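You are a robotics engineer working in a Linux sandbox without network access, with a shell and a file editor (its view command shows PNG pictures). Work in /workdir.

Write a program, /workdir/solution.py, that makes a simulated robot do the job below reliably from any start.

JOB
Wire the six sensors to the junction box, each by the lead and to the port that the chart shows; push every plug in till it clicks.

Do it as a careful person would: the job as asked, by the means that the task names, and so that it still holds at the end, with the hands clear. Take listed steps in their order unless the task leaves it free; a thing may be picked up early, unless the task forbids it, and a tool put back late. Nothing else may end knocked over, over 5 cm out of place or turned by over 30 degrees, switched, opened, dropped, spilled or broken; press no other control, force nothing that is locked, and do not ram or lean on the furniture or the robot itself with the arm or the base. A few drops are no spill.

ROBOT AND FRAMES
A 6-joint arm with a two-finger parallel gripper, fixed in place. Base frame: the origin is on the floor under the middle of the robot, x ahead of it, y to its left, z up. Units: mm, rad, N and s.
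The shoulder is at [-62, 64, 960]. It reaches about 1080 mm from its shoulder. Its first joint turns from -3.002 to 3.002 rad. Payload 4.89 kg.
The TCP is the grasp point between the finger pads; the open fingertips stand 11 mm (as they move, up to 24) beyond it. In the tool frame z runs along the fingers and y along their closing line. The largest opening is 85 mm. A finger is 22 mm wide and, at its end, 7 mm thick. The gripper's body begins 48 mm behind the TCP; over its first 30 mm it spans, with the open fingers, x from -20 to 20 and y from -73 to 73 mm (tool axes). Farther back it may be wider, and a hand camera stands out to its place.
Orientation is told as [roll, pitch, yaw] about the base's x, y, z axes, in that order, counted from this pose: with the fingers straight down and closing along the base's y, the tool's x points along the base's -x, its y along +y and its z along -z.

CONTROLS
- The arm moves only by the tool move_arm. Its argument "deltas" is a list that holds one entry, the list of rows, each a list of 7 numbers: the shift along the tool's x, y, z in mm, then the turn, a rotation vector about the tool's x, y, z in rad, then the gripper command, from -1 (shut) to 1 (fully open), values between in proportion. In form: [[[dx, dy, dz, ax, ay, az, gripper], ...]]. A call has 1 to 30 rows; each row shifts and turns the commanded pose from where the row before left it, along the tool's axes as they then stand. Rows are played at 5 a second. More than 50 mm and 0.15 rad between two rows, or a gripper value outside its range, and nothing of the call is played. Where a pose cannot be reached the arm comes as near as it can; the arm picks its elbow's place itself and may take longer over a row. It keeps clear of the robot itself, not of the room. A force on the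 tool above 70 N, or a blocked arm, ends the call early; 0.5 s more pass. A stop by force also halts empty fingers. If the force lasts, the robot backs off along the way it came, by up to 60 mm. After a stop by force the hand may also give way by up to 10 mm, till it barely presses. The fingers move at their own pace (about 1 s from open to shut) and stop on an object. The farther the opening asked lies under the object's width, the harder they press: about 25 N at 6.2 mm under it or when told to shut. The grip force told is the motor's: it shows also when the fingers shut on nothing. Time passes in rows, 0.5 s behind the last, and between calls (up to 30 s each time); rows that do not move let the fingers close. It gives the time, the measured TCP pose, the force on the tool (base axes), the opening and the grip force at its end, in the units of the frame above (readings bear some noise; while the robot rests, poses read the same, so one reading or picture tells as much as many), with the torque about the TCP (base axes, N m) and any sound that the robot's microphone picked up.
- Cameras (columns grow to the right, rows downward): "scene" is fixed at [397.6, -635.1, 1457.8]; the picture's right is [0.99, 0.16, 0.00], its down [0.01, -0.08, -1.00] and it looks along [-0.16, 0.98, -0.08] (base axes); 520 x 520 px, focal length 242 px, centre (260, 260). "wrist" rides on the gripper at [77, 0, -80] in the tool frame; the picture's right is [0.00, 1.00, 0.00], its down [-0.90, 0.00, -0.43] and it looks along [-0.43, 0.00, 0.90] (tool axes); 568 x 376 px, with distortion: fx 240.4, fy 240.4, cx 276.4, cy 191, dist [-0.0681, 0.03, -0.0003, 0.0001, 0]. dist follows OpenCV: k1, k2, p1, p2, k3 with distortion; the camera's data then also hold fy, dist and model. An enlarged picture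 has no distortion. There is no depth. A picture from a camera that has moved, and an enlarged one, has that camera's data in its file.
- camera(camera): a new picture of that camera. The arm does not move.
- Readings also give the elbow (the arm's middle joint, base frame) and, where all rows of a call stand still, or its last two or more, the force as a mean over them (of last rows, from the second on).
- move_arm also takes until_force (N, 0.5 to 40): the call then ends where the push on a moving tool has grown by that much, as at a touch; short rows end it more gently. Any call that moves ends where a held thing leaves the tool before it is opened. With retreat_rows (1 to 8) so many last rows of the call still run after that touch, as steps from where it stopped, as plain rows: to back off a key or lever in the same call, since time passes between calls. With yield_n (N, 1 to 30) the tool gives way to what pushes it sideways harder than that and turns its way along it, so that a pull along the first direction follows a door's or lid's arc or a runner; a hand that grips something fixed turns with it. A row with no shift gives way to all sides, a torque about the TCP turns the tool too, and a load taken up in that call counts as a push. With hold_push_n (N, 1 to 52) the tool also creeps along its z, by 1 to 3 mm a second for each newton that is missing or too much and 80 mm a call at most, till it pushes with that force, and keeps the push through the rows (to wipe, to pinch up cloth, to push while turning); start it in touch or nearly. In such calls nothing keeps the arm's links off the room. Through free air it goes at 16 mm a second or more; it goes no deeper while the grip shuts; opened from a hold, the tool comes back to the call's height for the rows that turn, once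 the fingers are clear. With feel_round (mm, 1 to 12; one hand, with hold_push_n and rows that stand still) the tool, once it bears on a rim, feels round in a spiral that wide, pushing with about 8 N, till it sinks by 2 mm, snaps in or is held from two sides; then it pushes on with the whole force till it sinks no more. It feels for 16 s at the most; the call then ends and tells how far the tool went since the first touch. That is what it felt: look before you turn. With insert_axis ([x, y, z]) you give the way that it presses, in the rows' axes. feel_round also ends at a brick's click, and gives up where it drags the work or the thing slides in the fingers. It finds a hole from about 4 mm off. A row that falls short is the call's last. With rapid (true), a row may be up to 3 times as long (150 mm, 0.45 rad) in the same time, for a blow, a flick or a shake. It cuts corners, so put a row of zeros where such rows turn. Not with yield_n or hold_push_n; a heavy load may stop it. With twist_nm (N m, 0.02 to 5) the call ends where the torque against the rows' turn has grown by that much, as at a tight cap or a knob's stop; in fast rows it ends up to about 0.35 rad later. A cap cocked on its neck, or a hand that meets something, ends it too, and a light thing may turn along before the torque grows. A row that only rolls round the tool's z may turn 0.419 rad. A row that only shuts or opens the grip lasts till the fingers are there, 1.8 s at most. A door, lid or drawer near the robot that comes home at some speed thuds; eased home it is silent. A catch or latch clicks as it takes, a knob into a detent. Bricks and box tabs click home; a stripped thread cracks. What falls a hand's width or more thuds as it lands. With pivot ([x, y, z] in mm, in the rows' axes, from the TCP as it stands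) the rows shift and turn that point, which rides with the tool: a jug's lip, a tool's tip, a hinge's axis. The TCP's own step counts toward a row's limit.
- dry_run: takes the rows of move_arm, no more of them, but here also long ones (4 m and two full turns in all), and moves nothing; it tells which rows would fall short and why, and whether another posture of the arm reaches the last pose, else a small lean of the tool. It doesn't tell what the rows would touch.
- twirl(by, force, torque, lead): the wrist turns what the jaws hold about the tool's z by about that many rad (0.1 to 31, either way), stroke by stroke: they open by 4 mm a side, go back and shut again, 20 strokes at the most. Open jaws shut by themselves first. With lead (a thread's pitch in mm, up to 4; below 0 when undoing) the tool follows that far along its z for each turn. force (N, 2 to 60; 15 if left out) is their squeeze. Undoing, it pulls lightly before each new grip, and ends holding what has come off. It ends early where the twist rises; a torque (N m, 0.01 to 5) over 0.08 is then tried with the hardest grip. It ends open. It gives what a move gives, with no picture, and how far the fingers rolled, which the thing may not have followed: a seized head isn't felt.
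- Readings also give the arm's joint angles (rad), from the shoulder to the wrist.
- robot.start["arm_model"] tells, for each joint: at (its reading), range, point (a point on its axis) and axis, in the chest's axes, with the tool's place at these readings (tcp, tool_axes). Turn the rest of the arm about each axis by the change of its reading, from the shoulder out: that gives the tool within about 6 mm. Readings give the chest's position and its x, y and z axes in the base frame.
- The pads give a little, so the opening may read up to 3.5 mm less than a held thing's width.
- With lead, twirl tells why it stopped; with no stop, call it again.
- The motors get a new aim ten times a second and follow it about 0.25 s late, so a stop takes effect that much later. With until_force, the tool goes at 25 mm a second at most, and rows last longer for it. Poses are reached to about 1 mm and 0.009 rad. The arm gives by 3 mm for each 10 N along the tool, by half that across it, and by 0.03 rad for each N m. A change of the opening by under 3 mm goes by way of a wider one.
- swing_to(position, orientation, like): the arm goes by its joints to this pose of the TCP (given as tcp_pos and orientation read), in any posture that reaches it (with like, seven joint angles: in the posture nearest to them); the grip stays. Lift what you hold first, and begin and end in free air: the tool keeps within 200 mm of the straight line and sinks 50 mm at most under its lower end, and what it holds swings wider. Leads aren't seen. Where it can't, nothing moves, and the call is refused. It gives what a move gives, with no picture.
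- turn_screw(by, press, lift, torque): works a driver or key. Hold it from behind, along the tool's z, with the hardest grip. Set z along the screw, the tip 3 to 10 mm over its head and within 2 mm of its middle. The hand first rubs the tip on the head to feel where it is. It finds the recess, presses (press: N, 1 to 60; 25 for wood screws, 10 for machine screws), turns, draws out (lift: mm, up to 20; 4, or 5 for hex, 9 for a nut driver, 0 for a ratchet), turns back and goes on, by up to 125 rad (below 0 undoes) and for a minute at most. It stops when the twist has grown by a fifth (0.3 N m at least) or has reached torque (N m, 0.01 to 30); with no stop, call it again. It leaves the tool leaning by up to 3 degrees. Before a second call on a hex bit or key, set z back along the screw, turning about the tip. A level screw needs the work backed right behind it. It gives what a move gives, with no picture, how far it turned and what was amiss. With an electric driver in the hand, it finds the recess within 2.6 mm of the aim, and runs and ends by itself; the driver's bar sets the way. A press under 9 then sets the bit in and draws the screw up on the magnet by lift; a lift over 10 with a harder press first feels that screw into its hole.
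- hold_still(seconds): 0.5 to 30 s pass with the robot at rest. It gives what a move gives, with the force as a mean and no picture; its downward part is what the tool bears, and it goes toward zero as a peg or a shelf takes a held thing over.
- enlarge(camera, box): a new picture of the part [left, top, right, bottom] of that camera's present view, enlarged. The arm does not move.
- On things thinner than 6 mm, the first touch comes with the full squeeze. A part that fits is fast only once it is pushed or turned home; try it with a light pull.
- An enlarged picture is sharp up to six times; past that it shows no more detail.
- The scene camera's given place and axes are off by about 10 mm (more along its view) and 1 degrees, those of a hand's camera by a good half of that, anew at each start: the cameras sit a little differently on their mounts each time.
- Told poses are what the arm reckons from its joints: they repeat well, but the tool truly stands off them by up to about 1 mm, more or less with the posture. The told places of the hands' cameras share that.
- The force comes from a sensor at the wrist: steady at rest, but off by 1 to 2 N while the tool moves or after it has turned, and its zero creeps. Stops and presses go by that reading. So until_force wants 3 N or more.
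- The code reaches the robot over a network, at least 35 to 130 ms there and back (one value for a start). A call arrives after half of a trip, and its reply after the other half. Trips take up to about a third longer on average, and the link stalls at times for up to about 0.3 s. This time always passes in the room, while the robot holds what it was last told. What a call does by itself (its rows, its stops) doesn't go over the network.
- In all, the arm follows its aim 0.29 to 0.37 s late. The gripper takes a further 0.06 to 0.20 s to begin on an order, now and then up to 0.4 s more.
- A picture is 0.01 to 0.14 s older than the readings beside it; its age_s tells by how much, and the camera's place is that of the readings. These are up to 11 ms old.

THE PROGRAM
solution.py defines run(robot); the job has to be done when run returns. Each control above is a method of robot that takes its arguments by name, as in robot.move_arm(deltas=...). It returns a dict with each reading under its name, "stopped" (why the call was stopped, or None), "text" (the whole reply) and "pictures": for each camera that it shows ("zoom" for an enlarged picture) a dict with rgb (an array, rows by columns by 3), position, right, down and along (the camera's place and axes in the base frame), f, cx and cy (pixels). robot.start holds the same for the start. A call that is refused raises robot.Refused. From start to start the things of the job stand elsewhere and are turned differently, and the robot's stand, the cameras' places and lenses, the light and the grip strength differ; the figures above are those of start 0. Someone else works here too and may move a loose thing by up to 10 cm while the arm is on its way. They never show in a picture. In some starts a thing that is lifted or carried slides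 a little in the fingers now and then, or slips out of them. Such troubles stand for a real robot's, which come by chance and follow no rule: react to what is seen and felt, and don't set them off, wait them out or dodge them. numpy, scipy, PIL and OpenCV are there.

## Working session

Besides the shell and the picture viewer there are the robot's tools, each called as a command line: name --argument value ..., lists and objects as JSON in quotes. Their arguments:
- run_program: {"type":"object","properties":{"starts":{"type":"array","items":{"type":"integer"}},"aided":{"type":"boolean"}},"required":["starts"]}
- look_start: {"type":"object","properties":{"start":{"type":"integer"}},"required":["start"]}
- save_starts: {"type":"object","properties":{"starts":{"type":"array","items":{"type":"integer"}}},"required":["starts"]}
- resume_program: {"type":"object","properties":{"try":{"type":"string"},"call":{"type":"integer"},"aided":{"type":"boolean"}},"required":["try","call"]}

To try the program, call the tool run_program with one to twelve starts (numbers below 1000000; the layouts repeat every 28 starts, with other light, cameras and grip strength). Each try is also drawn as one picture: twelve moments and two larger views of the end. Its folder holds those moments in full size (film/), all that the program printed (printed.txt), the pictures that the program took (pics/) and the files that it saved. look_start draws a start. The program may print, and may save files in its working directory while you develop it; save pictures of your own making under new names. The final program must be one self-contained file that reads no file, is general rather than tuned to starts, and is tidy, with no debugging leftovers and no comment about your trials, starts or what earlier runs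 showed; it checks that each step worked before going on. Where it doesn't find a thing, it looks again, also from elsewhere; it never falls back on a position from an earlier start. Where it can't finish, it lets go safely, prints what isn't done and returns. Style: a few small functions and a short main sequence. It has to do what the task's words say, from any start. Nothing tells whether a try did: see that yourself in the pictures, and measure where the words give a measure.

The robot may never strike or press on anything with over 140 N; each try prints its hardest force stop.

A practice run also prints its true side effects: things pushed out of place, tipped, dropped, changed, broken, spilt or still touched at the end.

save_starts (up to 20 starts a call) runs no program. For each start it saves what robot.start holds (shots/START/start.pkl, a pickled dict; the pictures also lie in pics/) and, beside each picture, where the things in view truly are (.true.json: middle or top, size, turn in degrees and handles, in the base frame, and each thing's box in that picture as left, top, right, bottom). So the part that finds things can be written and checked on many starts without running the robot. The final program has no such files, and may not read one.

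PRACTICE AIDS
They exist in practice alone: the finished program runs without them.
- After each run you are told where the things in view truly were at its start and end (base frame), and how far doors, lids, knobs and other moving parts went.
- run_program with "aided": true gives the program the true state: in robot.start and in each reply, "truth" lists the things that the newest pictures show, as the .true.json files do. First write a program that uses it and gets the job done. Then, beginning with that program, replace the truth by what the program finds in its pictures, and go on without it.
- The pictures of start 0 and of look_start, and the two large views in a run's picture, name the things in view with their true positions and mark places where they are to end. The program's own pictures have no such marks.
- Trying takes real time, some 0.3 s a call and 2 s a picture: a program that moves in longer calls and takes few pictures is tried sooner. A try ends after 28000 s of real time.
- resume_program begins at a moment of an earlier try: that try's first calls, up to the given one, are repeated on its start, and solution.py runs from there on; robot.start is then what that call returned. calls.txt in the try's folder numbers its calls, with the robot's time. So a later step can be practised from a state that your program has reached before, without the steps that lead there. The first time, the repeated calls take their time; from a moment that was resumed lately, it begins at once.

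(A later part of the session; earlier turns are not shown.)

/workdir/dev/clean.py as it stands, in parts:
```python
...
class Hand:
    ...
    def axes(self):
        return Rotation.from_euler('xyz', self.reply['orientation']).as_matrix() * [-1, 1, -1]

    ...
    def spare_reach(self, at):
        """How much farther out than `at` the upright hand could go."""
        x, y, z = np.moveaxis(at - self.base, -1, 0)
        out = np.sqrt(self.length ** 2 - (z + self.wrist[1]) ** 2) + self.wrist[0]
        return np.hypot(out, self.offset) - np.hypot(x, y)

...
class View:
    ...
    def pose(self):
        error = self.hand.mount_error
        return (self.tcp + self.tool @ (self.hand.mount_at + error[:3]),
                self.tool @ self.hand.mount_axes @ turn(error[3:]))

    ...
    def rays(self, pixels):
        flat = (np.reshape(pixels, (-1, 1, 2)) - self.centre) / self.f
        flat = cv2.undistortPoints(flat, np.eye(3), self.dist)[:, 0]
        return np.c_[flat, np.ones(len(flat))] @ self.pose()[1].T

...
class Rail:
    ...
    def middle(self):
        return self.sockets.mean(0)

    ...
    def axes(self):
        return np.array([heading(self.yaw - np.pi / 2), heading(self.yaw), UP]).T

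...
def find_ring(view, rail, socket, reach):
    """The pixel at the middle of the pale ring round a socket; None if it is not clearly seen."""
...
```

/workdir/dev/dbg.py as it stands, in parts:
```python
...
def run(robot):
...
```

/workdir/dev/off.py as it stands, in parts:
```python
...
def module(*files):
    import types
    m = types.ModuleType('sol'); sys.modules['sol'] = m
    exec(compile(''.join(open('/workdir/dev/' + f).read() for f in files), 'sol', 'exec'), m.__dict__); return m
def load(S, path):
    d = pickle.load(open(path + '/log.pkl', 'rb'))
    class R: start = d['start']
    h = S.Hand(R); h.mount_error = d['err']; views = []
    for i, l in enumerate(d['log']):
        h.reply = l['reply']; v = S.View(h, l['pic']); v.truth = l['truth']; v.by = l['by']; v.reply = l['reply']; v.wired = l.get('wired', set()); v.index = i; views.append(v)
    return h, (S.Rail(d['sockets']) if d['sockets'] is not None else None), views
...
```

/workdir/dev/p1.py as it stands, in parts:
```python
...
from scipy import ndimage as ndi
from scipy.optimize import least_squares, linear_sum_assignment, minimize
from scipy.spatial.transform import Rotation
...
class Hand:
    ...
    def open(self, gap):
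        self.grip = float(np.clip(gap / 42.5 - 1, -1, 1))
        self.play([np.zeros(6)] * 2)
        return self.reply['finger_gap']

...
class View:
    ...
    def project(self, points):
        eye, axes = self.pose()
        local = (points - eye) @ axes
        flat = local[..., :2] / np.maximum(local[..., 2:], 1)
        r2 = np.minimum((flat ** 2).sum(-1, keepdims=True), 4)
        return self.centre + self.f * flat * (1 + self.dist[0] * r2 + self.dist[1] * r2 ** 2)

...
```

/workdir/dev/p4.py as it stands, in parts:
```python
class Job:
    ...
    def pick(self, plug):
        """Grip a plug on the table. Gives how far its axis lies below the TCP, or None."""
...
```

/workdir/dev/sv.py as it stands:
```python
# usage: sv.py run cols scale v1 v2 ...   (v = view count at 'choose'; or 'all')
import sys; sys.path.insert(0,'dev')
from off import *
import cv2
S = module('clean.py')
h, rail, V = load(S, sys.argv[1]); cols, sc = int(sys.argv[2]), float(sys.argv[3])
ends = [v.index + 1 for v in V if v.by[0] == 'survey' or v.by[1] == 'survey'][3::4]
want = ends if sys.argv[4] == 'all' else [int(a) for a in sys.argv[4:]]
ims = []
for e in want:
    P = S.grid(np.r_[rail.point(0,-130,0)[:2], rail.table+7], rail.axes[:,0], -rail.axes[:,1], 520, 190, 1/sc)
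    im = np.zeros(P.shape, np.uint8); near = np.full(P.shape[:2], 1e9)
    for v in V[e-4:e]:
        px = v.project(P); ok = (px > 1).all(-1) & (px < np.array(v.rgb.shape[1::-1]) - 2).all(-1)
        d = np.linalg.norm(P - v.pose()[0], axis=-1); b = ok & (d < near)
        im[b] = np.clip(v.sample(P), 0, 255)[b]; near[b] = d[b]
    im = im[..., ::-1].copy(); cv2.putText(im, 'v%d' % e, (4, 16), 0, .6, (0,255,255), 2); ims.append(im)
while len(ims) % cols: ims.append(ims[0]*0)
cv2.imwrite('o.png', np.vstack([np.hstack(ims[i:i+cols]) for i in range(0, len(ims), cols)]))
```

```bash
cd /workdir; cat > dev/ev.sh <<'E'
for r in "$@"; do echo == $r; grep -v "push_home.*snap stopped\|chart\|\] pick.*-> [12]\|lay_out \[" runs/$r/events.txt | sed 's/stopped in row/row/; s/ gap [0-9.]* Fmax 0.0//' | cut -c1-200; done
E
sh dev/ev.sh 010_start2 010_start0; python dev/sv.py runs/010_start2 3 .55 all
```

```text
== 010_start2
[v16 t40] choose  -> purple purple[ 170. -168.]/83 s1.21
[v17 t55] plan_first purple -> 11 [  74. -148.]
[v18 t123]      push_home [292.3 -27.5  17.3] F [-0.4  0.   0.3] gap 13.3  None FEEL ]
[v18 t136] wire purple 17.99 -> False gap 13.3 Fmax 1.5
[v22 t145] choose  -> white white[ -93. -229.]/78 s1.15
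[v23 t159] plan_first white -> 10 [  14. -203.]
[v24 t218]      push_home [234.8 -12.8  18.8] F [ -4.6 -15.8   2.3] gap 13.3 snap None 
[v24 t218] wire white 18.49 -> True gap 13.3 Fmax 16.6
[v28 t228] choose  -> white white[ 115. -234.]/80 s1.19
[v30 t264] wire white 17.39 -> True gap 13.7 Fmax 1.5
[v34 t273] choose  -> green green[-336. -167.]/91 s1.21
[v35 t287] plan_first green -> 9 [ -45. -206.]
[v36 t347] wire green 17.59 -> True gap 13.7 Fmax 1.2
[v40 t356] choose  -> green green[  63. -215.]/95 s1.19
[v42 t395] wire green 18.49 -> True gap 13.3 Fmax 1.2
[v46 t404] choose  -> blue blue[-183. -220.]/-100 s1.21
[v47 t419] plan_first blue -> 2 [  82. -213.]
[v48 t480] wire blue 18.29 -> True gap 13.3 Fmax 2.9
[v52 t489] choose  -> blue blue[ -17. -233.]/-112 s1.19
[v54 t526] wire blue 18.19 -> True gap 13.7 Fmax 3.7
[v58 t536] choose  -> yellow None
[v59 t598] lay_out yellow -> True gap 2.5 Fmax 1.2
[v63 t607] choose  -> yellow yellow[-273. -181.]/-76 s1.22
[v64 t622] plan_first yellow -> 3 [-450. -183.]
[v65 t684] wire yellow 18.19 -> True gap 13.7 Fmax 3.0
[v69 t693] choose  -> yellow yellow[-252. -174.]/11 s1.20
[v71 t728] wire yellow 18.09 -> True gap 13.3 Fmax 0.9
[v75 t737] choose  -> red None
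[v76 t810] lay_out red -> True gap 2.5 Fmax 2.2
[v80 t819] choose  -> red red[-392. -215.]/-175 s1.22
[v81 t835] plan_first red -> 5 [-291. -171.]
[v82 t894] wire red 17.49 -> True gap 13.7 Fmax 5.6
[v86 t903] choose  -> red red[-225. -172.]/64 s1.17
[v88 t937] wire red 22.79 -> True gap 13.7 Fmax 1.0
[v92 t946] choose  -> purple purple[ 170. -184.]/88 s1.06
[v93 t961] plan_first purple -> 11 [  -2. -214.]
[v93 t968]      carry [ 150.2 -178.6   94.3] F [ 3.3  4.7 -3.5] gap 13.3  row 2: F much a 
[v93 t972]      lay_down [ 125.4 -188.5   70.6] F [ 4.6  7.5 -2.8] gap 13.3  row 6: F much a 
[v93 t976] wire purple 22.49 -> False gap 13.3 Fmax 6.7
[v97 t986] choose  -> purple None
[v98 t1054] lay_out purple -> True gap 2.5 Fmax 1.3
[v102 t1063] choose  -> purple purple[-398. -134.]/-21 s1.21
[v103 t1077] plan_first purple -> 11 [  -0. -214.]
[v104 t1153]      push_home [292.5 -27.4  16.9] F [ 0.   0.4 -0.7] gap 13.3  None FEEL ]
[v104 t1166] wire purple 17.89 -> False gap 13.3 Fmax 1.3
[v108 t1175] choose  -> purple purple[ 236. -217.]/39 s1.19
[v109 t1189] plan_first purple -> 11 [   3. -214.]
[v110 t1261]      push_home [292.4 -26.6  17.5] F [ 0.2  0.1 -0.1] gap 13.3  None FEEL ]
[v110 t1273] wire purple 18.19 -> False gap 13.3 Fmax 1.6
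[v114 t1282] choose  -> purple None
[v115 t1348] lay_out purple -> True gap 2.9 Fmax 1.1
[v119 t1357] choose  -> purple purple[-397. -132.]/-6 s1.20
[v120 t1372] plan_first purple -> 11 [   3. -214.]
[v121 t1447]      push_home [292.8 -28.   17.4] F [ 0.3 -0.  -0.5] gap 13.3  None FEEL ]
[v121 t1460] wire purple 17.49 -> False gap 13.3 Fmax 1.1
[v125 t1470] choose  -> purple purple[  77. -198.]/11 s1.20
[v126 t1483] plan_first purple -> 11 [  -0. -214.]
[v127 t1552]      push_home [291.9 -29.1  17.1] F [ 0.2 -0.1 -0.2] gap 13.7  None FEEL ]
[v127 t1564] wire purple 18.09 -> False gap 13.7 Fmax 2.4
== 010_start0
[v16 t39] choose  -> purple purple[ 139. -128.]/70 s1.18
[v17 t53] plan_first purple -> 11 [  74. -171.]
[v18 t110] wire purple 17.76 -> True gap 13.2 Fmax 1.9
[v22 t118] choose  -> purple purple[ 153. -195.]/103 s1.19
[v24 t154] wire purple 18.16 -> True gap 13.7 Fmax 0.9
[v28 t163] choose  -> white white[  -8. -192.]/69 s1.16
[v29 t176] plan_first white -> 10 [-114. -224.]
[v30 t236] wire white 17.76 -> True gap 14.1 Fmax 1.3
[v34 t245] choose  -> white white[  23. -203.]/71 s1.16
[v36 t279] wire white 18.36 -> True gap 13.7 Fmax 2.0
[v40 t288] choose  -> yellow yellow[  64. -119.]/-73 s1.10
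[v41 t301] plan_first yellow -> 1 [ -14. -171.]
[v42 t357] wire yellow 18.06 -> True gap 13.2 Fmax 3.3
[v46 t366] choose  -> yellow yellow[-104. -201.]/-93 s1.18
[v48 t401] wire yellow 18.36 -> True gap 13.7 Fmax 3.9
[v52 t410] choose  -> green green[-438.  -78.]/124 s1.22
[v53 t425] plan_first green -> 9 [ -45. -171.]
[v54 t488] wire green 16.86 -> True gap 13.2 Fmax 1.9
[v58 t496] choose  -> green green[  50. -182.]/72 s1.16
[v60 t533] wire green 18.36 -> True gap 13.7 Fmax 1.8
[v64 t543] choose  -> blue blue[-208. -174.]/-115 s1.17
[v65 t557] plan_first blue -> 2 [  46. -126.]
[v66 t616] wire blue 18.16 -> True gap 13.2 Fmax 4.8
[v70 t625] choose  -> blue None
[v70 t643]      unplug [-175.4  -65.3   17.5] F [ 0.1 -0.   0.3] gap 13.2 pop None 
[v70 t643] unplug 2 -> 18 gap 13.2 Fmax 1.5
[v70 t643] plan_first blue -> 6 [-326. -171.]
[v71 t701] wire blue 18 -> True gap 13.2 Fmax 1.3
[v75 t710] choose  -> blue blue[-184. -184.]/82 s1.16
[v77 t743]      push_home [-174.6  -15.6   20.6] F [-0.6  0.4  0.4] gap 13.7  row 30: F much  
[v77 t756]      push_home [-174.9  -11.    16.2] F [-0.1 -1.1  0.2] gap 13.7  row 3: it sank and bears again, or is held from t FEEL the tool went since the first touch: [0.2, 4.2, -4.0] chest positio
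[v77 t769] wire blue 22.56 -> False gap 13.7 Fmax 2.1
[v81 t778] choose  -> blue None
[v81 t795]      unplug [ 20.1 -66.3  18.7] F [-0.4  1.  -0.9] gap 13.2 pop None 
[v81 t795] unplug 6 -> 18 gap 13.2 Fmax 1.4
[v81 t795] plan_first blue -> 6 [-329. -120.]
[v82 t858] wire blue 18 -> True gap 13.2 Fmax 1.1
[v86 t867] choose  -> blue blue[-198. -163.]/39 s1.18
[v88 t898]      push_home [-174.4  -13.    22.5] F [  1.6 -17.8   2.9] gap 14.1 snap None 
[v88 t898] wire blue 22.36 -> True gap 14.1 Fmax 18.1
[v92 t908] choose  -> red None
[v93 t981] lay_out red -> True gap 3.1 Fmax 4.2
[v97 t990] choose  -> red red[-395. -116.]/23 s1.17
[v98 t1003] plan_first red -> 5 [-301. -120.]
[v99 t1061] wire red 18.36 -> True gap 14.1 Fmax 2.1
[v103 t1070] choose  -> red red[-211. -133.]/41 s1.18
[v105 t1102] wire red 18.06 -> True gap 13.7 Fmax 1.6
```

View /workdir/o.png

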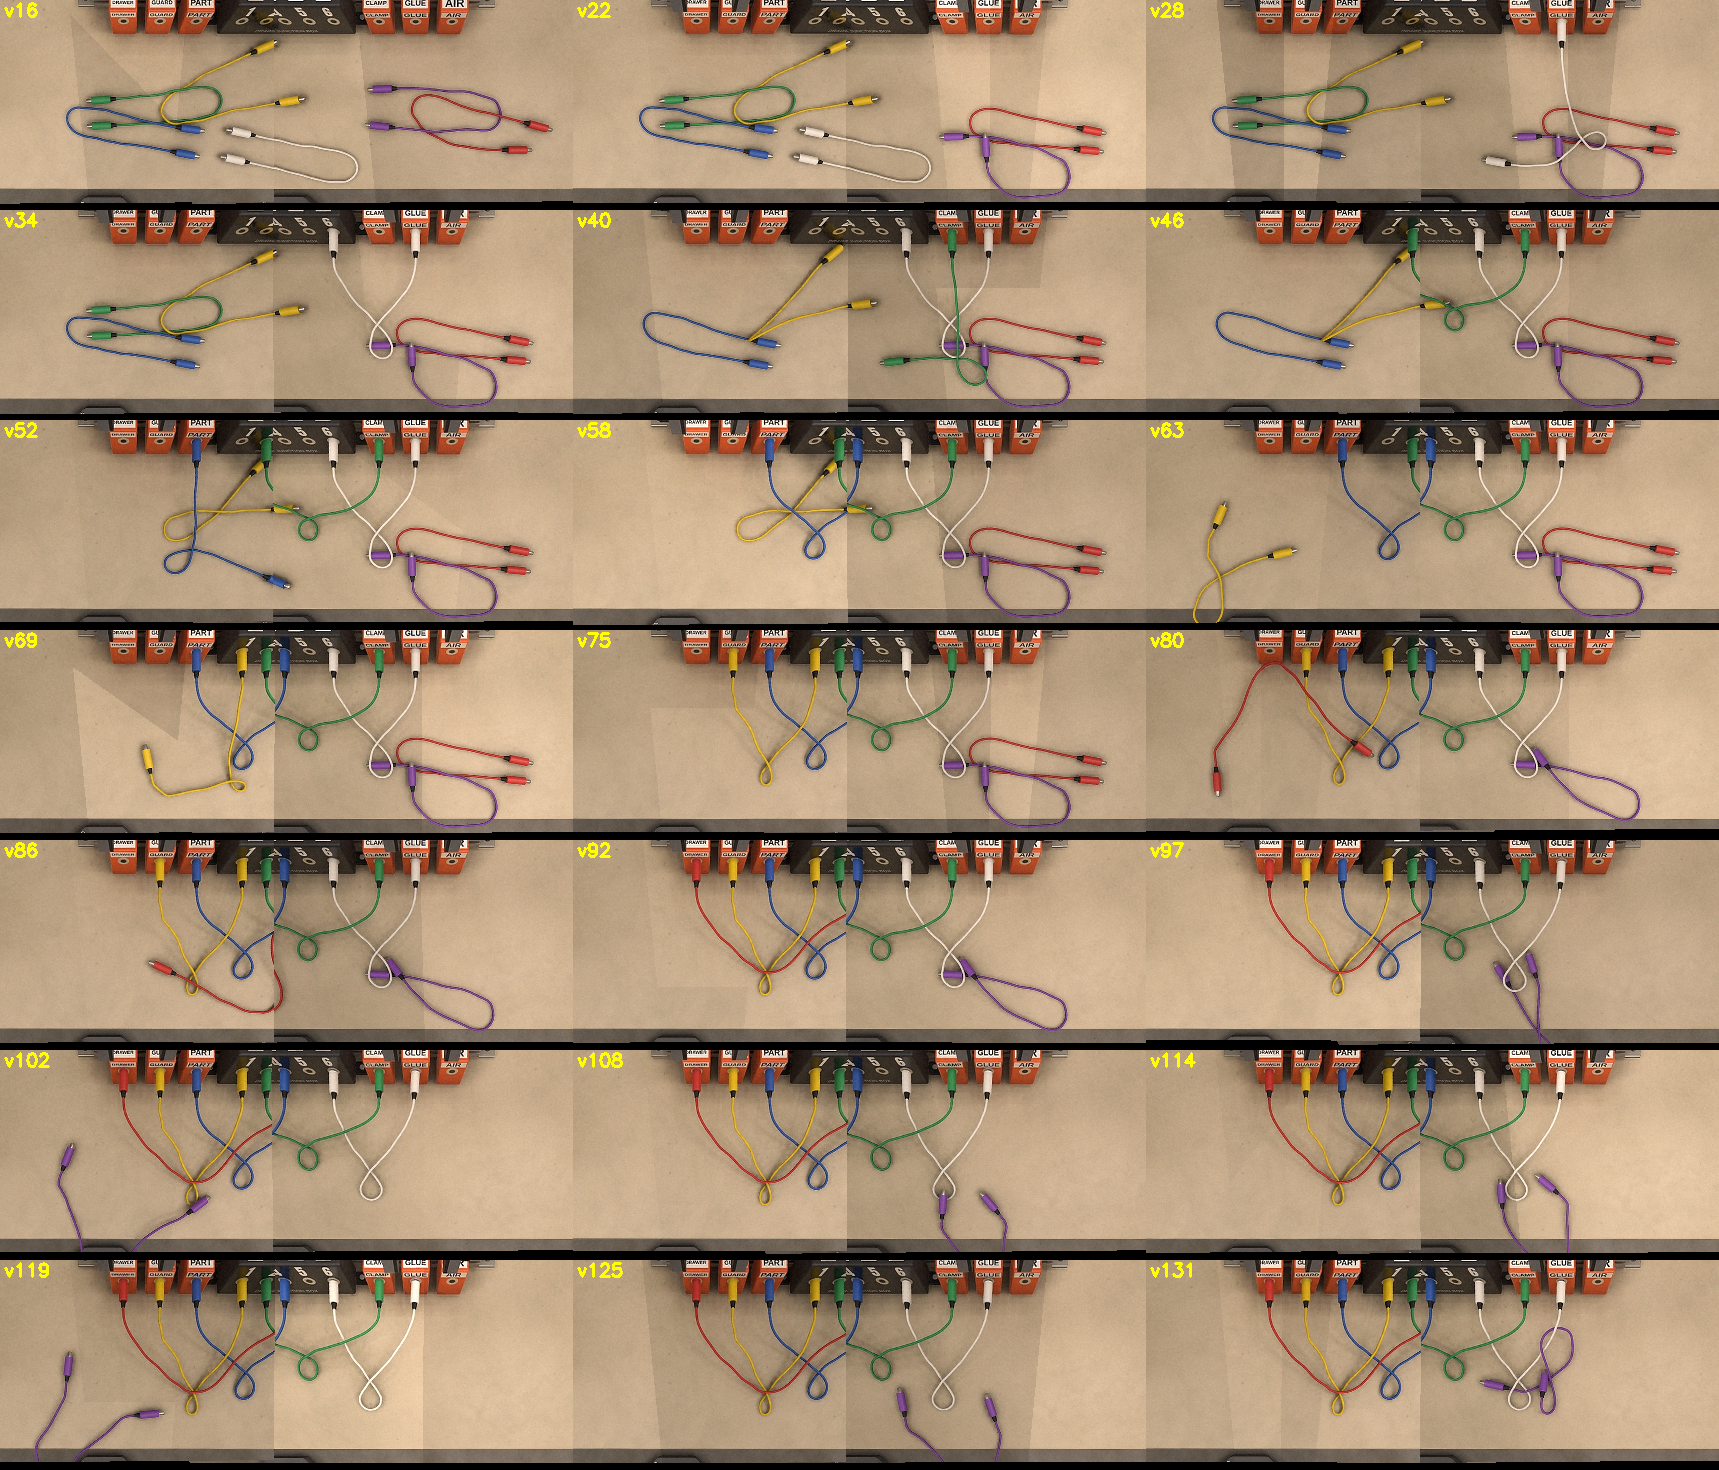

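```bash
cd /workdir
ls shots 2>/dev/null | tr '\n' ' '; python - <<'E'
import json, glob, numpy as np
for d in sorted(glob.glob('/workdir/shots/*'), key=lambda d:int(d.split('/')[-1])):
    T = {}
    for f in glob.glob(d+'/pics/*.true.json')+glob.glob(d+'/*.true.json'):
        j = json.load(open(f)); j = j if isinstance(j, list) else j.get('things', j)
        for t in j: T[t['name']] = t
    if d.endswith('/0'): print([k for k in T])
    c = lambda k: next((T[n].get('centre') or T[n].get('middle') for n in T if k in n), None)
    b = c('junction'); 
    print(d.split('/')[-1], b, c('chart'))
E
```

```text
0 1 10 11 12 13 2 3 4 5 6 7 8 9 ['red sensor lead', 'red sensor plug', 'yellow sensor lead', 'yellow sensor plug', 'blue sensor lead', 'blue sensor plug', 'green sensor lead', 'white sensor lead', 'white sensor plug', 'purple sensor lead', 'purple sensor plug']
0 None None
1 None None
2 None None
3 None None
4 None None
5 None None
6 None None
7 None None
8 None None
9 None None
10 None None
11 None None
12 None None
13 None None
```

```bash
cd /workdir && ls runs/006_start4 runs/006_start4/pics | tr '\n' ' '; python - <<'E'
import sys; sys.path.insert(0,'/workdir/dev')
from off import *
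import os
S = module('clean.py')
for p in sorted(glob.glob('/workdir/runs/00[6-9]*')):
    try: h, rail, V = load(S, p)
    except Exception as e: continue
    if rail: print(p[-12:], rail.middle.round(), h.base.round(), round(h.spare_reach(rail.sockets[11]+[0,-14,18])))
E
cat runs/006_start4/printed.txt | head -5 | cut -c1-400
```

```text
runs/006_start4: calls.txt film film.png log.pkl pics printed.txt solution.py  runs/006_start4/pics: 000_scene.json 000_scene.png 000_wrist.json 000_wrist.png 002_wrist.json 002_wrist.png 005_wrist.json 005_wrist.png 007_wrist.json 007_wrist.png 010_wrist.json 010_wrist.png 012_zoom.json 012_zoom.png s/007_start0 [318. 733. 786.] [ 60.   0. 960.] 15
s/007_start1 [371. 683. 785.] [ 60.  -0. 960.] 21
s/007_start2 [420. 683. 784.] [ 60.  -0. 960.] -13
s/007_start3 [420. 633. 785.] [ 60.   0. 960.] 21
s/007_start6 [418. 683. 785.] [ 60.   0. 960.] -12
s/007_start9 [320. 683. 785.] [ 60.   0. 960.] 54
s/008_start0 [318. 733. 786.] [ 60.   0. 960.] 14
/008_start11 [370. 633. 785.] [ 60.   0. 960.] 57
/008_start12 [370. 733. 785.] [ 60.   0. 960.] -17
s/009_start0 [318. 733. 786.] [ 60.   0. 960.] 14
/009_start11 [370. 632. 785.] [ 60.   0. 960.] 57
```

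```bash
cd /workdir && for r in 010_start11 010_start1; do sh dev/ev.sh $r | grep -v "plan_first\|choose" | grep -v "wire.*True" ; done; grep -c . runs/010_start1/events.txt; cat > dev/ih.py <<'E'
# usage: ih.py cols scale run:v run:v ...   (v = log count after the picture, as printed in events)
import sys; sys.path.insert(0,'dev')
from off import *
import cv2
S = module('clean.py'); cols, sc = int(sys.argv[1]), float(sys.argv[2]); ims = []; C = {}
for a in sys.argv[3:]:
    r, v = a.split(':')
    if r not in C: C[r] = load(S, 'runs/' + r)
    V = C[r][2][int(v) - 1]
    im = cv2.resize(V.rgb[::-1, ::-1, ::-1], (int(568*sc), int(376*sc)), interpolation=cv2.INTER_AREA); cv2.putText(im, a, (4, 16), 0, .5, (0,255,255), 1); ims.append(im)
while len(ims) % cols: ims.append(ims[0]*0)
cv2.imwrite('o.png', np.vstack([np.hstack(ims[i:i+cols]) for i in range(0, len(ims), cols)]))
E
python dev/ih.py 4 .75 010_start0:76 010_start0:77 010_start0:87 010_start0:88 010_start2:23 010_start2:24 009_start0:81 009_start0:82
```

```text
== 010_start11
[v30 t236]      push_home [-234.6  -13.6   18.8] F [  0.9 -19.1   1.6] gap 13.2 snap None 
[v66 t638]      push_home [-19.8 -23.3  16.3] F [-0.  -1.6  0. ] gap 13.2  row 24: F much  
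[v66 t645]      push_home [-19.7 -16.6  13.3] F [0.9 0.1 0.2] gap 13.2  row 3: it sank and bears again, or is held from t FEEL the tool went since the first touch: [0.1, 6.7, -3.2] chest position: [0.
[v66 t658] wire red 17.63 -> False gap 13.2 Fmax 3.5
[v71 t730] lay_out purple -> True gap 2.8 Fmax 1.2
[v77 t809]      push_home [ 60.5 -15.1  19. ] F [-0.6  1.7  2. ] gap 13.6  row 29: F much  
== 010_start1
[v66 t629]      push_home [ 20.4 -18.8  22.6] F [-0.4 -1.8 -0.4] gap 12.2  row 27: F much  
[v66 t633]      push_home [ 18.7 -13.9  23.5] F [-0.4 -0.2 -0.1] gap 0.0  row 3: the held thing left the tool; the commande FEEL the tool went since the first touch: [-1.8, 4.8, 0.4] chest position: [
[v66 t633] wire blue 23.49 -> False gap 0.0 Fmax 5.2
[v71 t716] lay_out red -> True gap 3.1 Fmax 1.2
[v95 t965]      push_home [-174.8  -19.    21.9] F [ 0.4 -1.2 -0.6] gap 13.6  row 28: F much  
[v95 t983]      push_home [-174.9  -18.6   28. ] F [-3.  -9.7 -0.5] gap 13.6  None FEEL the tool went since the first touch: [0.0, 0.1, 6.0] chest position: [-0.1, -0.3, 959.9] chest axes: [[1.0, 0.0,
[v95 t996] wire blue 21.99 -> False gap 13.6 Fmax 1.5
[v99 t1022]      unplug [ 20.7 -65.3  18.2] F [ 0.4  0.1 -0.4] gap 13.9 pop None 
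[v99 t1022] unplug 6 -> 18 gap 13.9 Fmax 0.6
74
```

View /workdir/o.png

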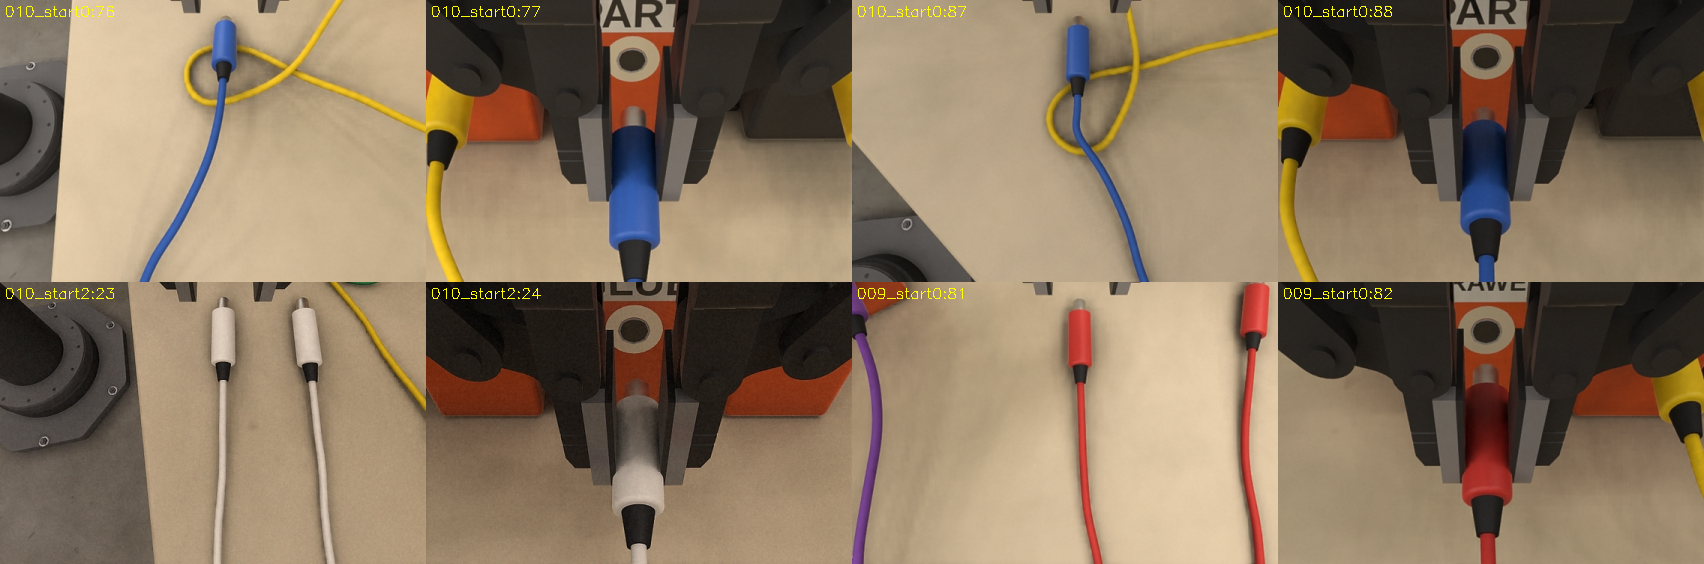

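```bash
cd /workdir && cat > dev/h0.py <<'E'
import sys; sys.path.insert(0,'dev')
from off import *
import pickle
S = module('clean.py'); D = []
for p in sorted(glob.glob('runs/009*')+glob.glob('runs/01*')):
    d = pickle.load(open(p + '/log.pkl', 'rb'))
    keep = [l for l in d['log'] if 'push_home' in l['by'] or 'aim' in l['by']]
    for l in keep: l['n'] = [i for i, m in enumerate(d['log']) if m is l][0] + 1
    d['log'] = keep
    import os; os.makedirs('hand/' + p[5:], exist_ok=True); pickle.dump(d, open('hand/' + p[5:] + '/log.pkl', 'wb'))
h, rail, V = load(S, 'hand/010_start0')
v = V[0]
print(min((t for t in v.truth if 'plug' in t['name']), key=lambda t: np.linalg.norm(np.array(t.get('centre', t.get('middle'))) - v.tcp)), v.tcp)
for v in V[:8]:
    k = np.argmin(np.linalg.norm(rail.sockets - v.tcp, axis=1)); px = S.find_ring(v, rail, rail.sockets[k], 5)
    if px is None: print(k, None); continue
    eye = v.pose()[0]; r = v.rays(px)[0]; n = rail.axes[:,1]
    print(k, (eye + r * ((rail.sockets[k] - eye) @ n) / (r @ n) - rail.sockets[k]) @ rail.axes)
import cv2
cv2.imwrite('o.png', np.hstack([cv2.resize(v.rgb[::-1,::-1,::-1][:,200:370], None, fx=2.5, fy=2.5, interpolation=cv2.INTER_CUBIC) for v in (V[0], V[2], V[4], V[6])]))
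E
python dev/h0.py
```

```text
{'name': 'purple sensor plug', 'centre': [615.0, 683.0, 785.0], 'size': [14.0, 13.0, 54.0], 'yaw': -140.0, 'tilt': 90, 'foot_top_z': [777.0, 792.0]} [613.9 686.1 803.3]
11 [-0.86  0.    0.4 ]
7 [-0.39  0.    0.09]
10 [-0.63 -0.    0.4 ]
8 [-0.61  0.   -0.04]
1 [-0.47 -0.    0.38]
3 [-0.18  0.    0.27]
9 [-0.49 -0.    0.35]
4 [-0.25 -0.    0.52]
```

View /workdir/o.png

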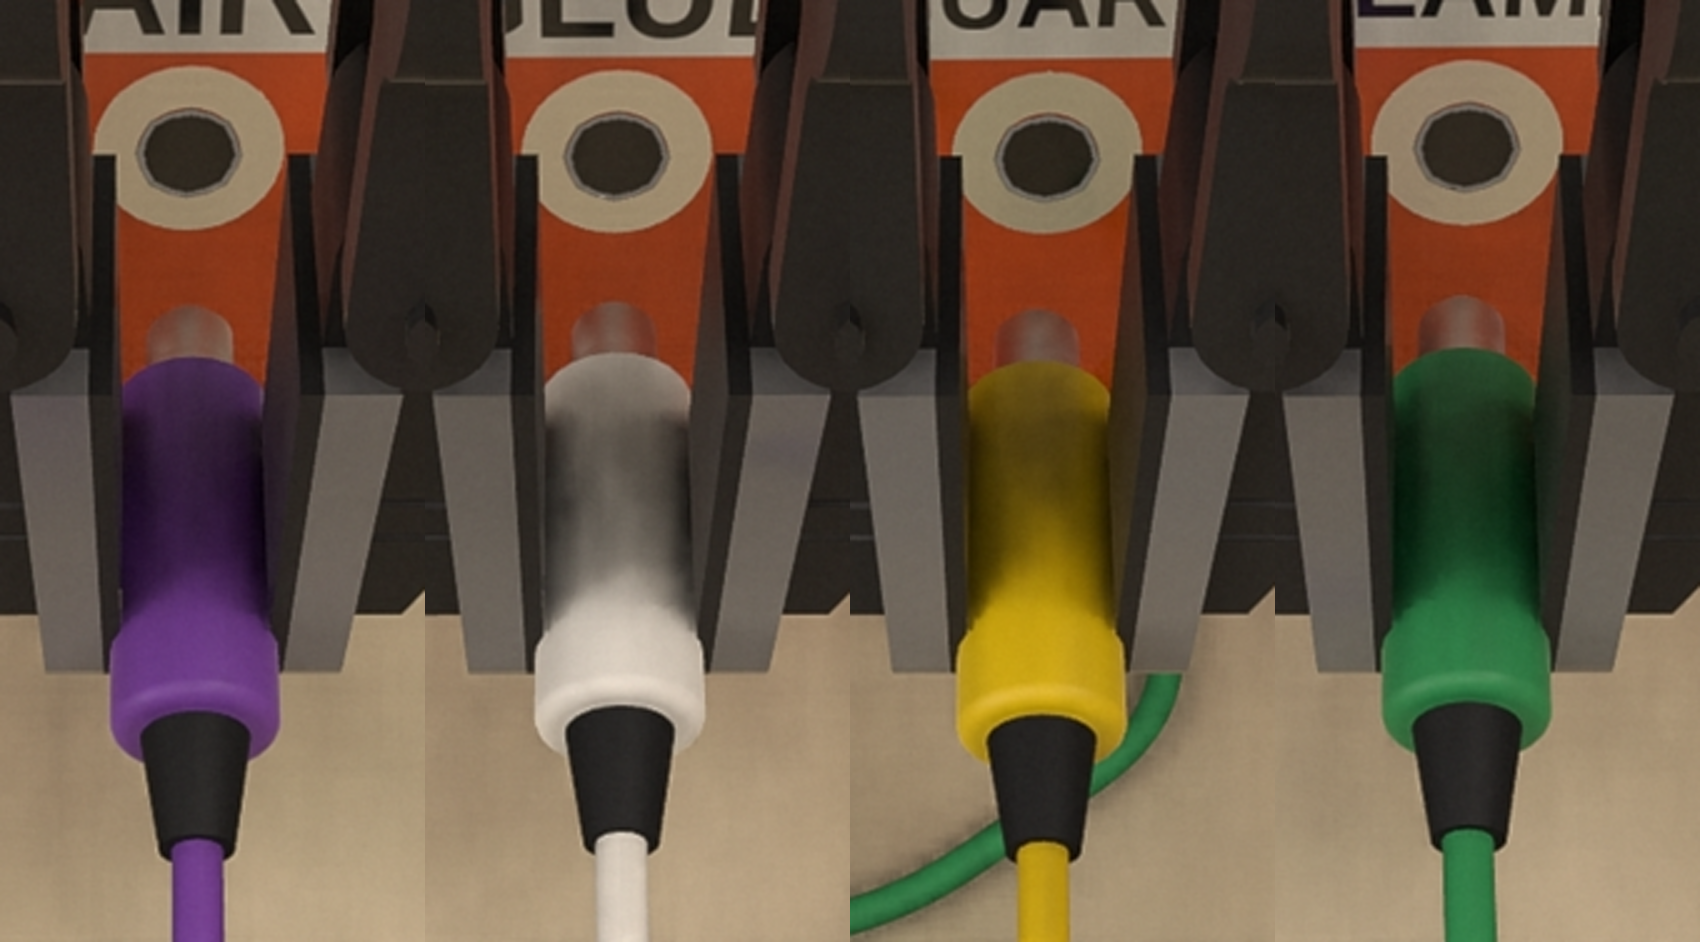

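```bash
cd /workdir && cat > dev/p5.py <<'E'


# A plug's outline from above and behind. Each stretch runs between two (ahead, radius, angle from the top).
OUTLINE = [((25.5, 3.7, -.9), (25.5, 3.7, .9)), ((15.3, 6.7, -.9), (15.3, 6.7, .9)), ((-16, 4.5, -1), (-16, 4.5, 1)),
           ((-28, 2, -.8), (-28, 2, .8)), ((-10, 7, 1.57), (-14, 7, 1.57)), ((-10, 7, -1.57), (-14, 7, -1.57)),
           ((-20, 3.9, 1.57), (-27, 2.9, 1.57)), ((-20, 3.9, -1.57), (-27, 2.9, -1.57)),
           ((-15.3, 6.7, 1.8), (-15.3, 6.7, 2.2)), ((-15.3, 6.7, -1.8), (-15.3, 6.7, -2.2))]


def seat_in_hand(view):
    """(the middle of the gripped plug in the tool's axes, how far its nose points up), from its outline."""
    ahead, radius, angle = np.concatenate([np.linspace(*stretch, 6) for stretch in OUTLINE]).T
    image = cv2.GaussianBlur(np.sqrt(np.float32(view.rgb)), (0, 0), 1.2)

    def misfit(poses):
        x, y, z, pitch = poses[..., None]
        colours = []
        for size in radius - .3, radius + .3:
            up, side = size * np.cos(angle), size * np.sin(angle)
            local = np.stack([x - ahead * np.cos(pitch) + up * np.sin(pitch), y + side,
                              z - ahead * np.sin(pitch) - up * np.cos(pitch)], -1)
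            pixels = view.project(view.tcp + local @ view.tool.T)
            colours.append(cv2.remap(image, np.float32(pixels), None, cv2.INTER_LINEAR))
        return -np.sqrt(np.linalg.norm(colours[0] - colours[1], axis=-1)).mean(-1)

    fit = differential_evolution(misfit, [(-10, 10), (-1, 1), (10, 27), (-.45, .45)], popsize=100, maxiter=120, tol=.002,
                                 recombination=.9, vectorized=True, updating='deferred', polish=False, seed=0)
    return fit.x[:3], fit.x[3], -fit.fun
E
sed -i 's/import least_squares,/import differential_evolution, least_squares,/' dev/p1.py
cat > dev/h1.py <<'E'
import sys; sys.path.insert(0,'dev')
from off import *
import time, pickle
S = module('p1.py','p2.py','p5.py'); R = []
for p in sorted(glob.glob('hand/*')):
    h, rail, V = load(S, p); L = pickle.load(open(p + '/log.pkl','rb'))['log']
    for v, l in zip(V, L):
        t = [t for t in v.truth or [] if 'plug' in t['name'] and np.linalg.norm(np.array(t['centre']) - v.tcp) < 35]
        k = np.argmin(np.linalg.norm(rail.sockets - v.tcp, axis=1))
        t0 = time.time(); m, pitch, sc = S.seat_in_hand(v)
        depth = v.tcp[2] - rail.sockets[k][2]
        tz = t[0]['centre'][2] if t else np.nan
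        w = v.tcp + v.tool @ m
        R.append([m[0], m[1], m[2] - depth, pitch * 57.3, sc, w[2] - tz, (t[0]['tilt'] if t else np.nan), w[1] - (t[0]['centre'][1] if t else np.nan)])
        if abs(R[-1][2]) > 1.5 or abs(R[-1][3]) > 3 or sc < 1.2: print(p[5:], l['n'], t and t[0]['name'][:6], np.array(R[-1]), t and t[0]['foot_top_z'])
R = np.array(R); print(len(R), time.time() - t0); print(np.nanmedian(R, 0), np.nanpercentile(R, 84, 0) / 2 - np.nanpercentile(R, 16, 0) / 2, R[:,4].min())
E
python dev/h1.py
```

```text
009_start0 18 yellow [ 1.84  1.   -0.16 -7.95  1.77  0.95 90.   -0.95] [778.0, 792.0]
009_start0 24 yellow [ 2.37  1.    1.03 -7.49  1.75  0.06 90.   -0.4 ] [776.0, 794.0]
009_start0 30 purple [ 3.26  1.    0.56 -8.16  1.68  0.52 90.   -0.01] [777.0, 792.0]
009_start0 36 purple [ 3.12  1.   -0.45 -7.96  1.64  0.68 90.   -1.38] [778.0, 793.0]
009_start0 42 white  [ 4.    1.   -0.03 -8.42  1.63  1.27 90.   -0.94] [776.0, 794.0]
009_start0 48 white  [ 3.35  1.   -1.6  -8.44  1.69  1.52 90.   -0.62] [777.0, 794.0]
009_start0 54 blue s [ 2.77  1.    1.51 -7.65  1.78 -0.68 90.   -0.86] [777.0, 792.0]
009_start0 60 blue s [ 1.84  1.    1.93 -7.68  1.43 -1.82 89.    1.11] [778.0, 794.0]
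009_start0 66 green  [ 3.18  1.    0.11 -8.13  1.66  0.   90.   -1.15] [779.0, 793.0]
009_start0 72 green  [ 2.96  1.    0.12 -8.18  1.79  0.88 90.   -0.07] [776.0, 794.0]
009_start0 82 red se [ 2.13  1.   -0.32 -4.4   1.78 -0.95 95.   -0.77] [777.0, 796.0]
009_start0 88 red se [ 2.63  1.    1.16 -6.73  1.65  0.   91.   -0.51] [777.0, 792.0]
009_start11 18 white  [ 3.59  0.67 -0.81 -8.63  1.57  0.04 90.   -1.16] [778.0, 792.0]
009_start11 28 white  [ 3.81  0.7  -0.74 -8.73  1.68  0.38 90.   -2.33] [776.0, 795.0]
009_start11 34 yellow [ 3.32  0.7   0.86 -8.53  1.76 -0.2  90.   -1.51] [777.0, 792.0]
009_start11 40 yellow [ 2.76  0.72 -0.4  -7.75  1.68 -0.85 90.   -1.17] [777.0, 794.0]
009_start11 46 blue s [ 3.64  0.8  -0.59 -8.49  1.65  0.38 90.   -1.73] [778.0, 792.0]
009_start11 56 blue s [ 3.69  0.78 -0.06 -8.55  1.62 -0.29 90.   -1.7 ] [777.0, 792.0]
009_start11 62 green  [ 3.15  0.54  0.97 -8.42  1.54 -1.17 90.   -1.65] [778.0, 793.0]
009_start11 112 green  [ 2.99  0.7   0.88 -8.48  1.55 -0.55 90.   -1.76] [774.0, 794.0]
009_start11 122 purple [ 3.32  0.65 -0.19 -8.32  1.56 -0.52 90.   -1.37] [777.0, 792.0]
010_start0 18 purple [ 1.39  1.    4.62 -4.22  1.63 -3.6  90.    1.73] [777.0, 792.0]
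010_start0 24 purple [ 1.34  1.    3.35 -3.43  1.54 -3.19 91.    0.87] [778.0, 793.0]
010_start0 30 white  [ 1.06  1.    3.66 -4.    1.54 -2.77 90.    0.98] [776.0, 794.0]
010_start0 36 white  [ 0.57  1.    6.   -1.08  1.48 -3.85 93.    1.41] [775.0, 794.0]
010_start0 42 yellow [ 2.58  1.    2.2  -7.7   1.58 -1.5  90.   -0.39] [778.0, 792.0]
010_start0 48 yellow [ 0.49  1.    5.85 -1.61  1.61 -4.84 92.    2.04] [777.0, 794.0]
010_start0 54 green  [ 0.62  1.    5.15 -3.66  1.64 -3.2  90.    1.44] [777.0, 792.0]
010_start0 60 green  [ 0.63  1.    4.32 -3.43  1.62 -3.33 90.    1.13] [777.0, 793.0]
010_start0 66 blue s [ 0.3   1.    4.67 -3.87  1.71 -3.93 90.    1.39] [778.0, 792.0]
010_start0 71 blue s [-0.58  1.    4.77 -2.93  1.6  -2.76 90.    1.25] [777.0, 792.0]
010_start0 82 blue s [-0.81  1.    5.41 -3.76  1.61 -3.39 90.    1.87] [777.0, 791.0]
010_start0 88 blue s [ 3.27  1.    1.56 -8.53  1.75 -2.81 84.    1.03] [775.0, 798.0]
010_start0 99 red se [ 1.51  1.    4.26 -4.9   1.65 -3.23 88.    0.96] [776.0, 794.0]
010_start0 105 red se [-1.45  1.    3.34 -4.48  1.65 -2.66 89.    0.47] [777.0, 794.0]
010_start1 18 purple [ 3.51  0.35 -0.07 -6.4   1.67  0.13 92.   -1.41] [777.0, 793.0]
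010_start1 24 purple [ 3.13  0.41 -0.6  -7.99  1.68  1.23 90.   -1.53] [776.0, 793.0]
010_start1 30 white  [ 4.77  0.25 -1.55 -8.57  1.66  1.25 90.   -2.31] [775.0, 794.0]
010_start1 36 white  [ 4.7   0.2  -1.02 -8.92  1.71  2.   89.   -2.51] [775.0, 793.0]
010_start1 42 yellow [ 3.75  0.27 -1.06 -5.35  1.73  0.07 94.   -1.88] [777.0, 795.0]
010_start1 48 yellow [ 3.81  0.25 -1.05 -7.95  1.71  0.98 90.   -1.04] [778.0, 793.0]
010_start1 54 green  [ 3.36  0.29 -0.51 -5.46  1.74  0.26 94.   -2.07] [776.0, 794.0]
010_start1 60 green  [ 3.48  0.24 -0.38 -7.87  1.7   0.39 90.   -1.93] [777.0, 794.0]
010_start1 66 blue s [  6.61   0.38  -0.53 -11.33   1.78   0.62  86.    -1.66] [774.0, 796.0]
010_start1 77 red se [ 2.85  0.28 -2.41 -7.68  1.74  1.52 90.   -1.76] [776.0, 796.0]
010_start1 83 red se [ 3.41  0.23 -1.09 -8.51  1.76  0.98 90.   -2.18] [776.0, 794.0]
010_start1 89 blue s [ 2.85  0.25 -0.28 -7.93  1.71  0.33 90.   -1.44] [776.0, 794.0]
010_start1 95 blue s [ 9.68  0.38 -7.49 12.65  1.76  2.31 99.   -1.4 ] [776.0, 803.0]
010_start1 100 blue s [ 2.31  0.33 -0.17 -8.04  1.76  1.05 90.   -1.41] [776.0, 793.0]
010_start1 106 blue s [ 3.55  0.37 -0.63 -8.16  1.7   0.67 90.   -1.73] [776.0, 795.0]
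010_start11 18 white  [ 4.76  0.82 -3.43 -9.16  1.58  0.58 90.   -2.05] [780.0, 794.0]
010_start11 24 white  [ 3.88  0.8  -1.28 -9.08  1.76  0.91 89.   -2.17] [776.0, 794.0]
010_start11 30 yellow [ 4.01  0.78 -0.73 -8.74  1.76 -0.51 90.   -1.78] [779.0, 793.0]
010_start11 36 yellow [ 3.13  0.85 -0.78 -8.28  1.66 -0.48 90.   -1.8 ] [777.0, 795.0]
010_start11 42 green  [ 2.85  0.72  0.78 -8.39  1.57 -0.59 91.   -0.83] [777.0, 792.0]
010_start11 48 green  [ 3.06  0.65  0.04 -8.32  1.58 -0.28 90.   -1.27] [778.0, 792.0]
010_start11 54 blue s [ 3.17  0.75 -0.62 -8.66  1.65 -0.59 90.   -1.79] [778.0, 793.0]
010_start11 60 blue s [ 3.15  0.6   0.4  -9.02  1.71 -0.73 90.   -0.97] [775.0, 795.0]
010_start11 66 red se [  3.09   0.69   2.45  -1.35   1.58  -2.76 101.    -0.85] [773.0, 797.0]
010_start11 77 [] [ 3.94  0.59 -2.63 -7.54  1.55   nan   nan   nan] []
010_start11 83 purple [ 3.39  0.84 -0.73 -8.31  1.59 -0.14 91.   -1.84] [775.0, 795.0]
010_start11 89 red se [ 3.41  0.75 -0.   -8.25  1.6  -0.27 90.   -1.27] [775.0, 795.0]
010_start11 95 red se [ 2.71  0.72 -0.78 -8.38  1.71  0.51 90.   -1.97] [776.0, 794.0]
010_start2 18 purple [ 3.59  0.07 -0.82 -9.18  1.78 -0.28 89.   -1.46] [778.0, 792.0]
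010_start2 24 white  [  7.48   0.07   3.93 -20.44   1.67  -4.95  90.    -3.17] [778.0, 792.0]
010_start2 30 white  [ 2.9   0.05 -0.92 -8.45  1.84  0.23 90.   -1.71] [778.0, 793.0]
010_start2 36 green  [ 4.1   0.17 -1.22 -9.44  1.83  1.32 90.   -2.21] [777.0, 792.0]
010_start2 42 green  [ 5.29  0.15 -8.21 -4.59  1.76  6.79 91.   -4.18] [778.0, 794.0]
010_start2 48 blue s [ 3.81  0.08 -0.33 -8.87  1.89 -0.18 90.   -1.58] [777.0, 792.0]
010_start2 54 blue s [ 3.61  0.22 -1.99 -9.03  1.81  0.54 90.   -2.2 ] [778.0, 793.0]
010_start2 65 yellow [ 6.78  0.2  -8.2  -6.35  1.83  7.84 90.   -4.7 ] [777.0, 793.0]
010_start2 71 yellow [ 3.01  0.06 -1.05 -8.45  1.83 -0.41 90.   -1.48] [776.0, 796.0]
010_start2 82 red se [ 3.53  0.06 -0.11 -8.25  1.82 -0.24 90.   -1.76] [777.0, 793.0]
010_start2 88 red se [ 3.    0.02 -0.45 -9.08  1.88  0.14 90.   -1.83] [777.0, 794.0]
010_start2 104 purple [ 4.48  0.09 -0.15 -8.95  1.76  0.07 90.   -1.31] [775.0, 794.0]
010_start2 110 purple [ 2.81  0.07 -0.32 -8.4   1.75 -0.77 90.   -1.41] [777.0, 793.0]
010_start2 121 purple [ 3.63  0.07 -0.23 -7.24  1.76 -0.86 92.   -1.03] [774.0, 795.0]
010_start2 127 purple [ 4.08  0.12 -1.4  -9.34  1.77  0.32 90.   -2.3 ] [775.0, 795.0]
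79 0.16918182373046875
[ 3.18  0.7  -0.23 -8.16  1.69 -0.16 90.   -1.41] [1.08 0.41 1.99 2.25 0.1  1.87 0.5  1.48] 1.4329783916473389
```

```bash
cd /workdir && cat > dev/h2.py <<'E'
import sys; sys.path.insert(0,'dev')
from off import *
import cv2
from scipy.optimize import minimize
S = module('p1.py','p2.py','p5.py'); D = []
for p in sorted(glob.glob('hand/*')):
    h, rail, V = load(S, p)
    for v in V:
        t = [t for t in v.truth or [] if 'plug' in t['name'] and np.linalg.norm(np.array(t['centre']) - v.tcp) < 35]
        k = np.argmin(np.linalg.norm(rail.sockets - v.tcp, axis=1))
        if t and t[0]['tilt'] == 90 and t[0]['centre'][2] == 785:
            D.append([v, cv2.GaussianBlur(np.sqrt(np.float32(v.rgb)), (0,0), 1.2), np.array([1., .5, v.tcp[2] - 785, 0])])
print(len(D))
def resp(v, image, poses, pts):
    ahead, radius, angle = pts.T; x, y, z, pitch = poses[..., None]; c = []
    for size in radius - .3, radius + .3:
        up, side = size * np.cos(angle), size * np.sin(angle)
        local = np.stack([x - ahead * np.cos(pitch) + up * np.sin(pitch), y + side, z - ahead * np.sin(pitch) - up * np.cos(pitch)], -1)
        c.append(cv2.remap(image, np.float32(v.project(v.tcp + local @ v.tool.T)), None, cv2.INTER_LINEAR))
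    return np.sqrt(np.linalg.norm(c[0] - c[1], axis=-1))
O = np.array(S.OUTLINE, float)
for it in range(3):
    use = [2, 4, 5, 6, 7] if it == 0 else range(len(O))
    pts = np.concatenate([np.linspace(*O[k], 6) for k in use])
    for d in D:
        g = np.array([[a, y, d[2][2], 0] for a in np.arange(-3, 7, .1) for y in np.arange(-1, 2.5, .1)]).T
        d[2] = g[:, resp(d[0], d[1], g, pts).mean(-1).argmax()]
    for k in range(len(O)):
        side = k in (4,5,6,7)
        best = []
        for e in np.arange(-6, 6, .1) if not side else np.arange(-1, 1, .04):
            for f in (np.arange(-.8, .8, .1) if k >= 6 or k < 4 else [0]):
                o = O[k].copy()
                if side: o[:,1] += e + np.array([f, -f]) / 2
                else:
                    if abs(e) > (6 if it == 0 and k < 2 else 2): continue
                    o[:,0] += e; o[:,1] += f * (it > 0)
                    if it == 0 and abs(f) > .01: continue
                best.append((np.mean([resp(v, im, p[:,None], np.linspace(*o, 6)).mean() for v, im, p in D[::2]]), o))
        s, O[k] = max(best, key=lambda b: b[0])
        if it == 2: print(k, round(s, 2), O[k].tolist())
print(np.mean([d[2] for d in D], 0), np.std([d[2] for d in D], 0))
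E
time python dev/h2.py | sed 's/\(\.[0-9][0-9]\)[0-9]*/\1/g'
```

```text
35
0 1.24 [[20.09, 5.09, -0.9], [20.09, 5.09, 0.9]]
1 1.41 [[18.09, 7.0, -0.9], [18.09, 7.0, 0.9]]
2 1.89 [[-16.40, 4.69, -1.0], [-16.40, 4.69, 1.0]]
3 1.89 [[-26.50, 2.49, -0.8], [-26.50, 2.49, 0.8]]
4 1.81 [[-10.0, 6.92, 1.57], [-14.0, 6.92, 1.57]]
5 1.84 [[-10.0, 6.96, -1.57], [-14.0, 6.96, -1.57]]
6 2.6 [[-20.0, 3.96, 1.57], [-27.0, 2.76, 1.57]]
7 2.72 [[-20.0, 3.96, -1.57], [-27.0, 2.76, -1.57]]
8 1.67 [[-15.20, 6.8, 1.8], [-15.20, 6.8, 2.2]]
9 1.7 [[-15.00, 7.0, -1.8], [-15.00, 7.0, -2.2]]
[ 2.48  0.57 18.85  0.  ] [0.7  0.39 1.73 0.  ]
real	0m33.300s
user	0m32.111s
sys	0m1.228s
```

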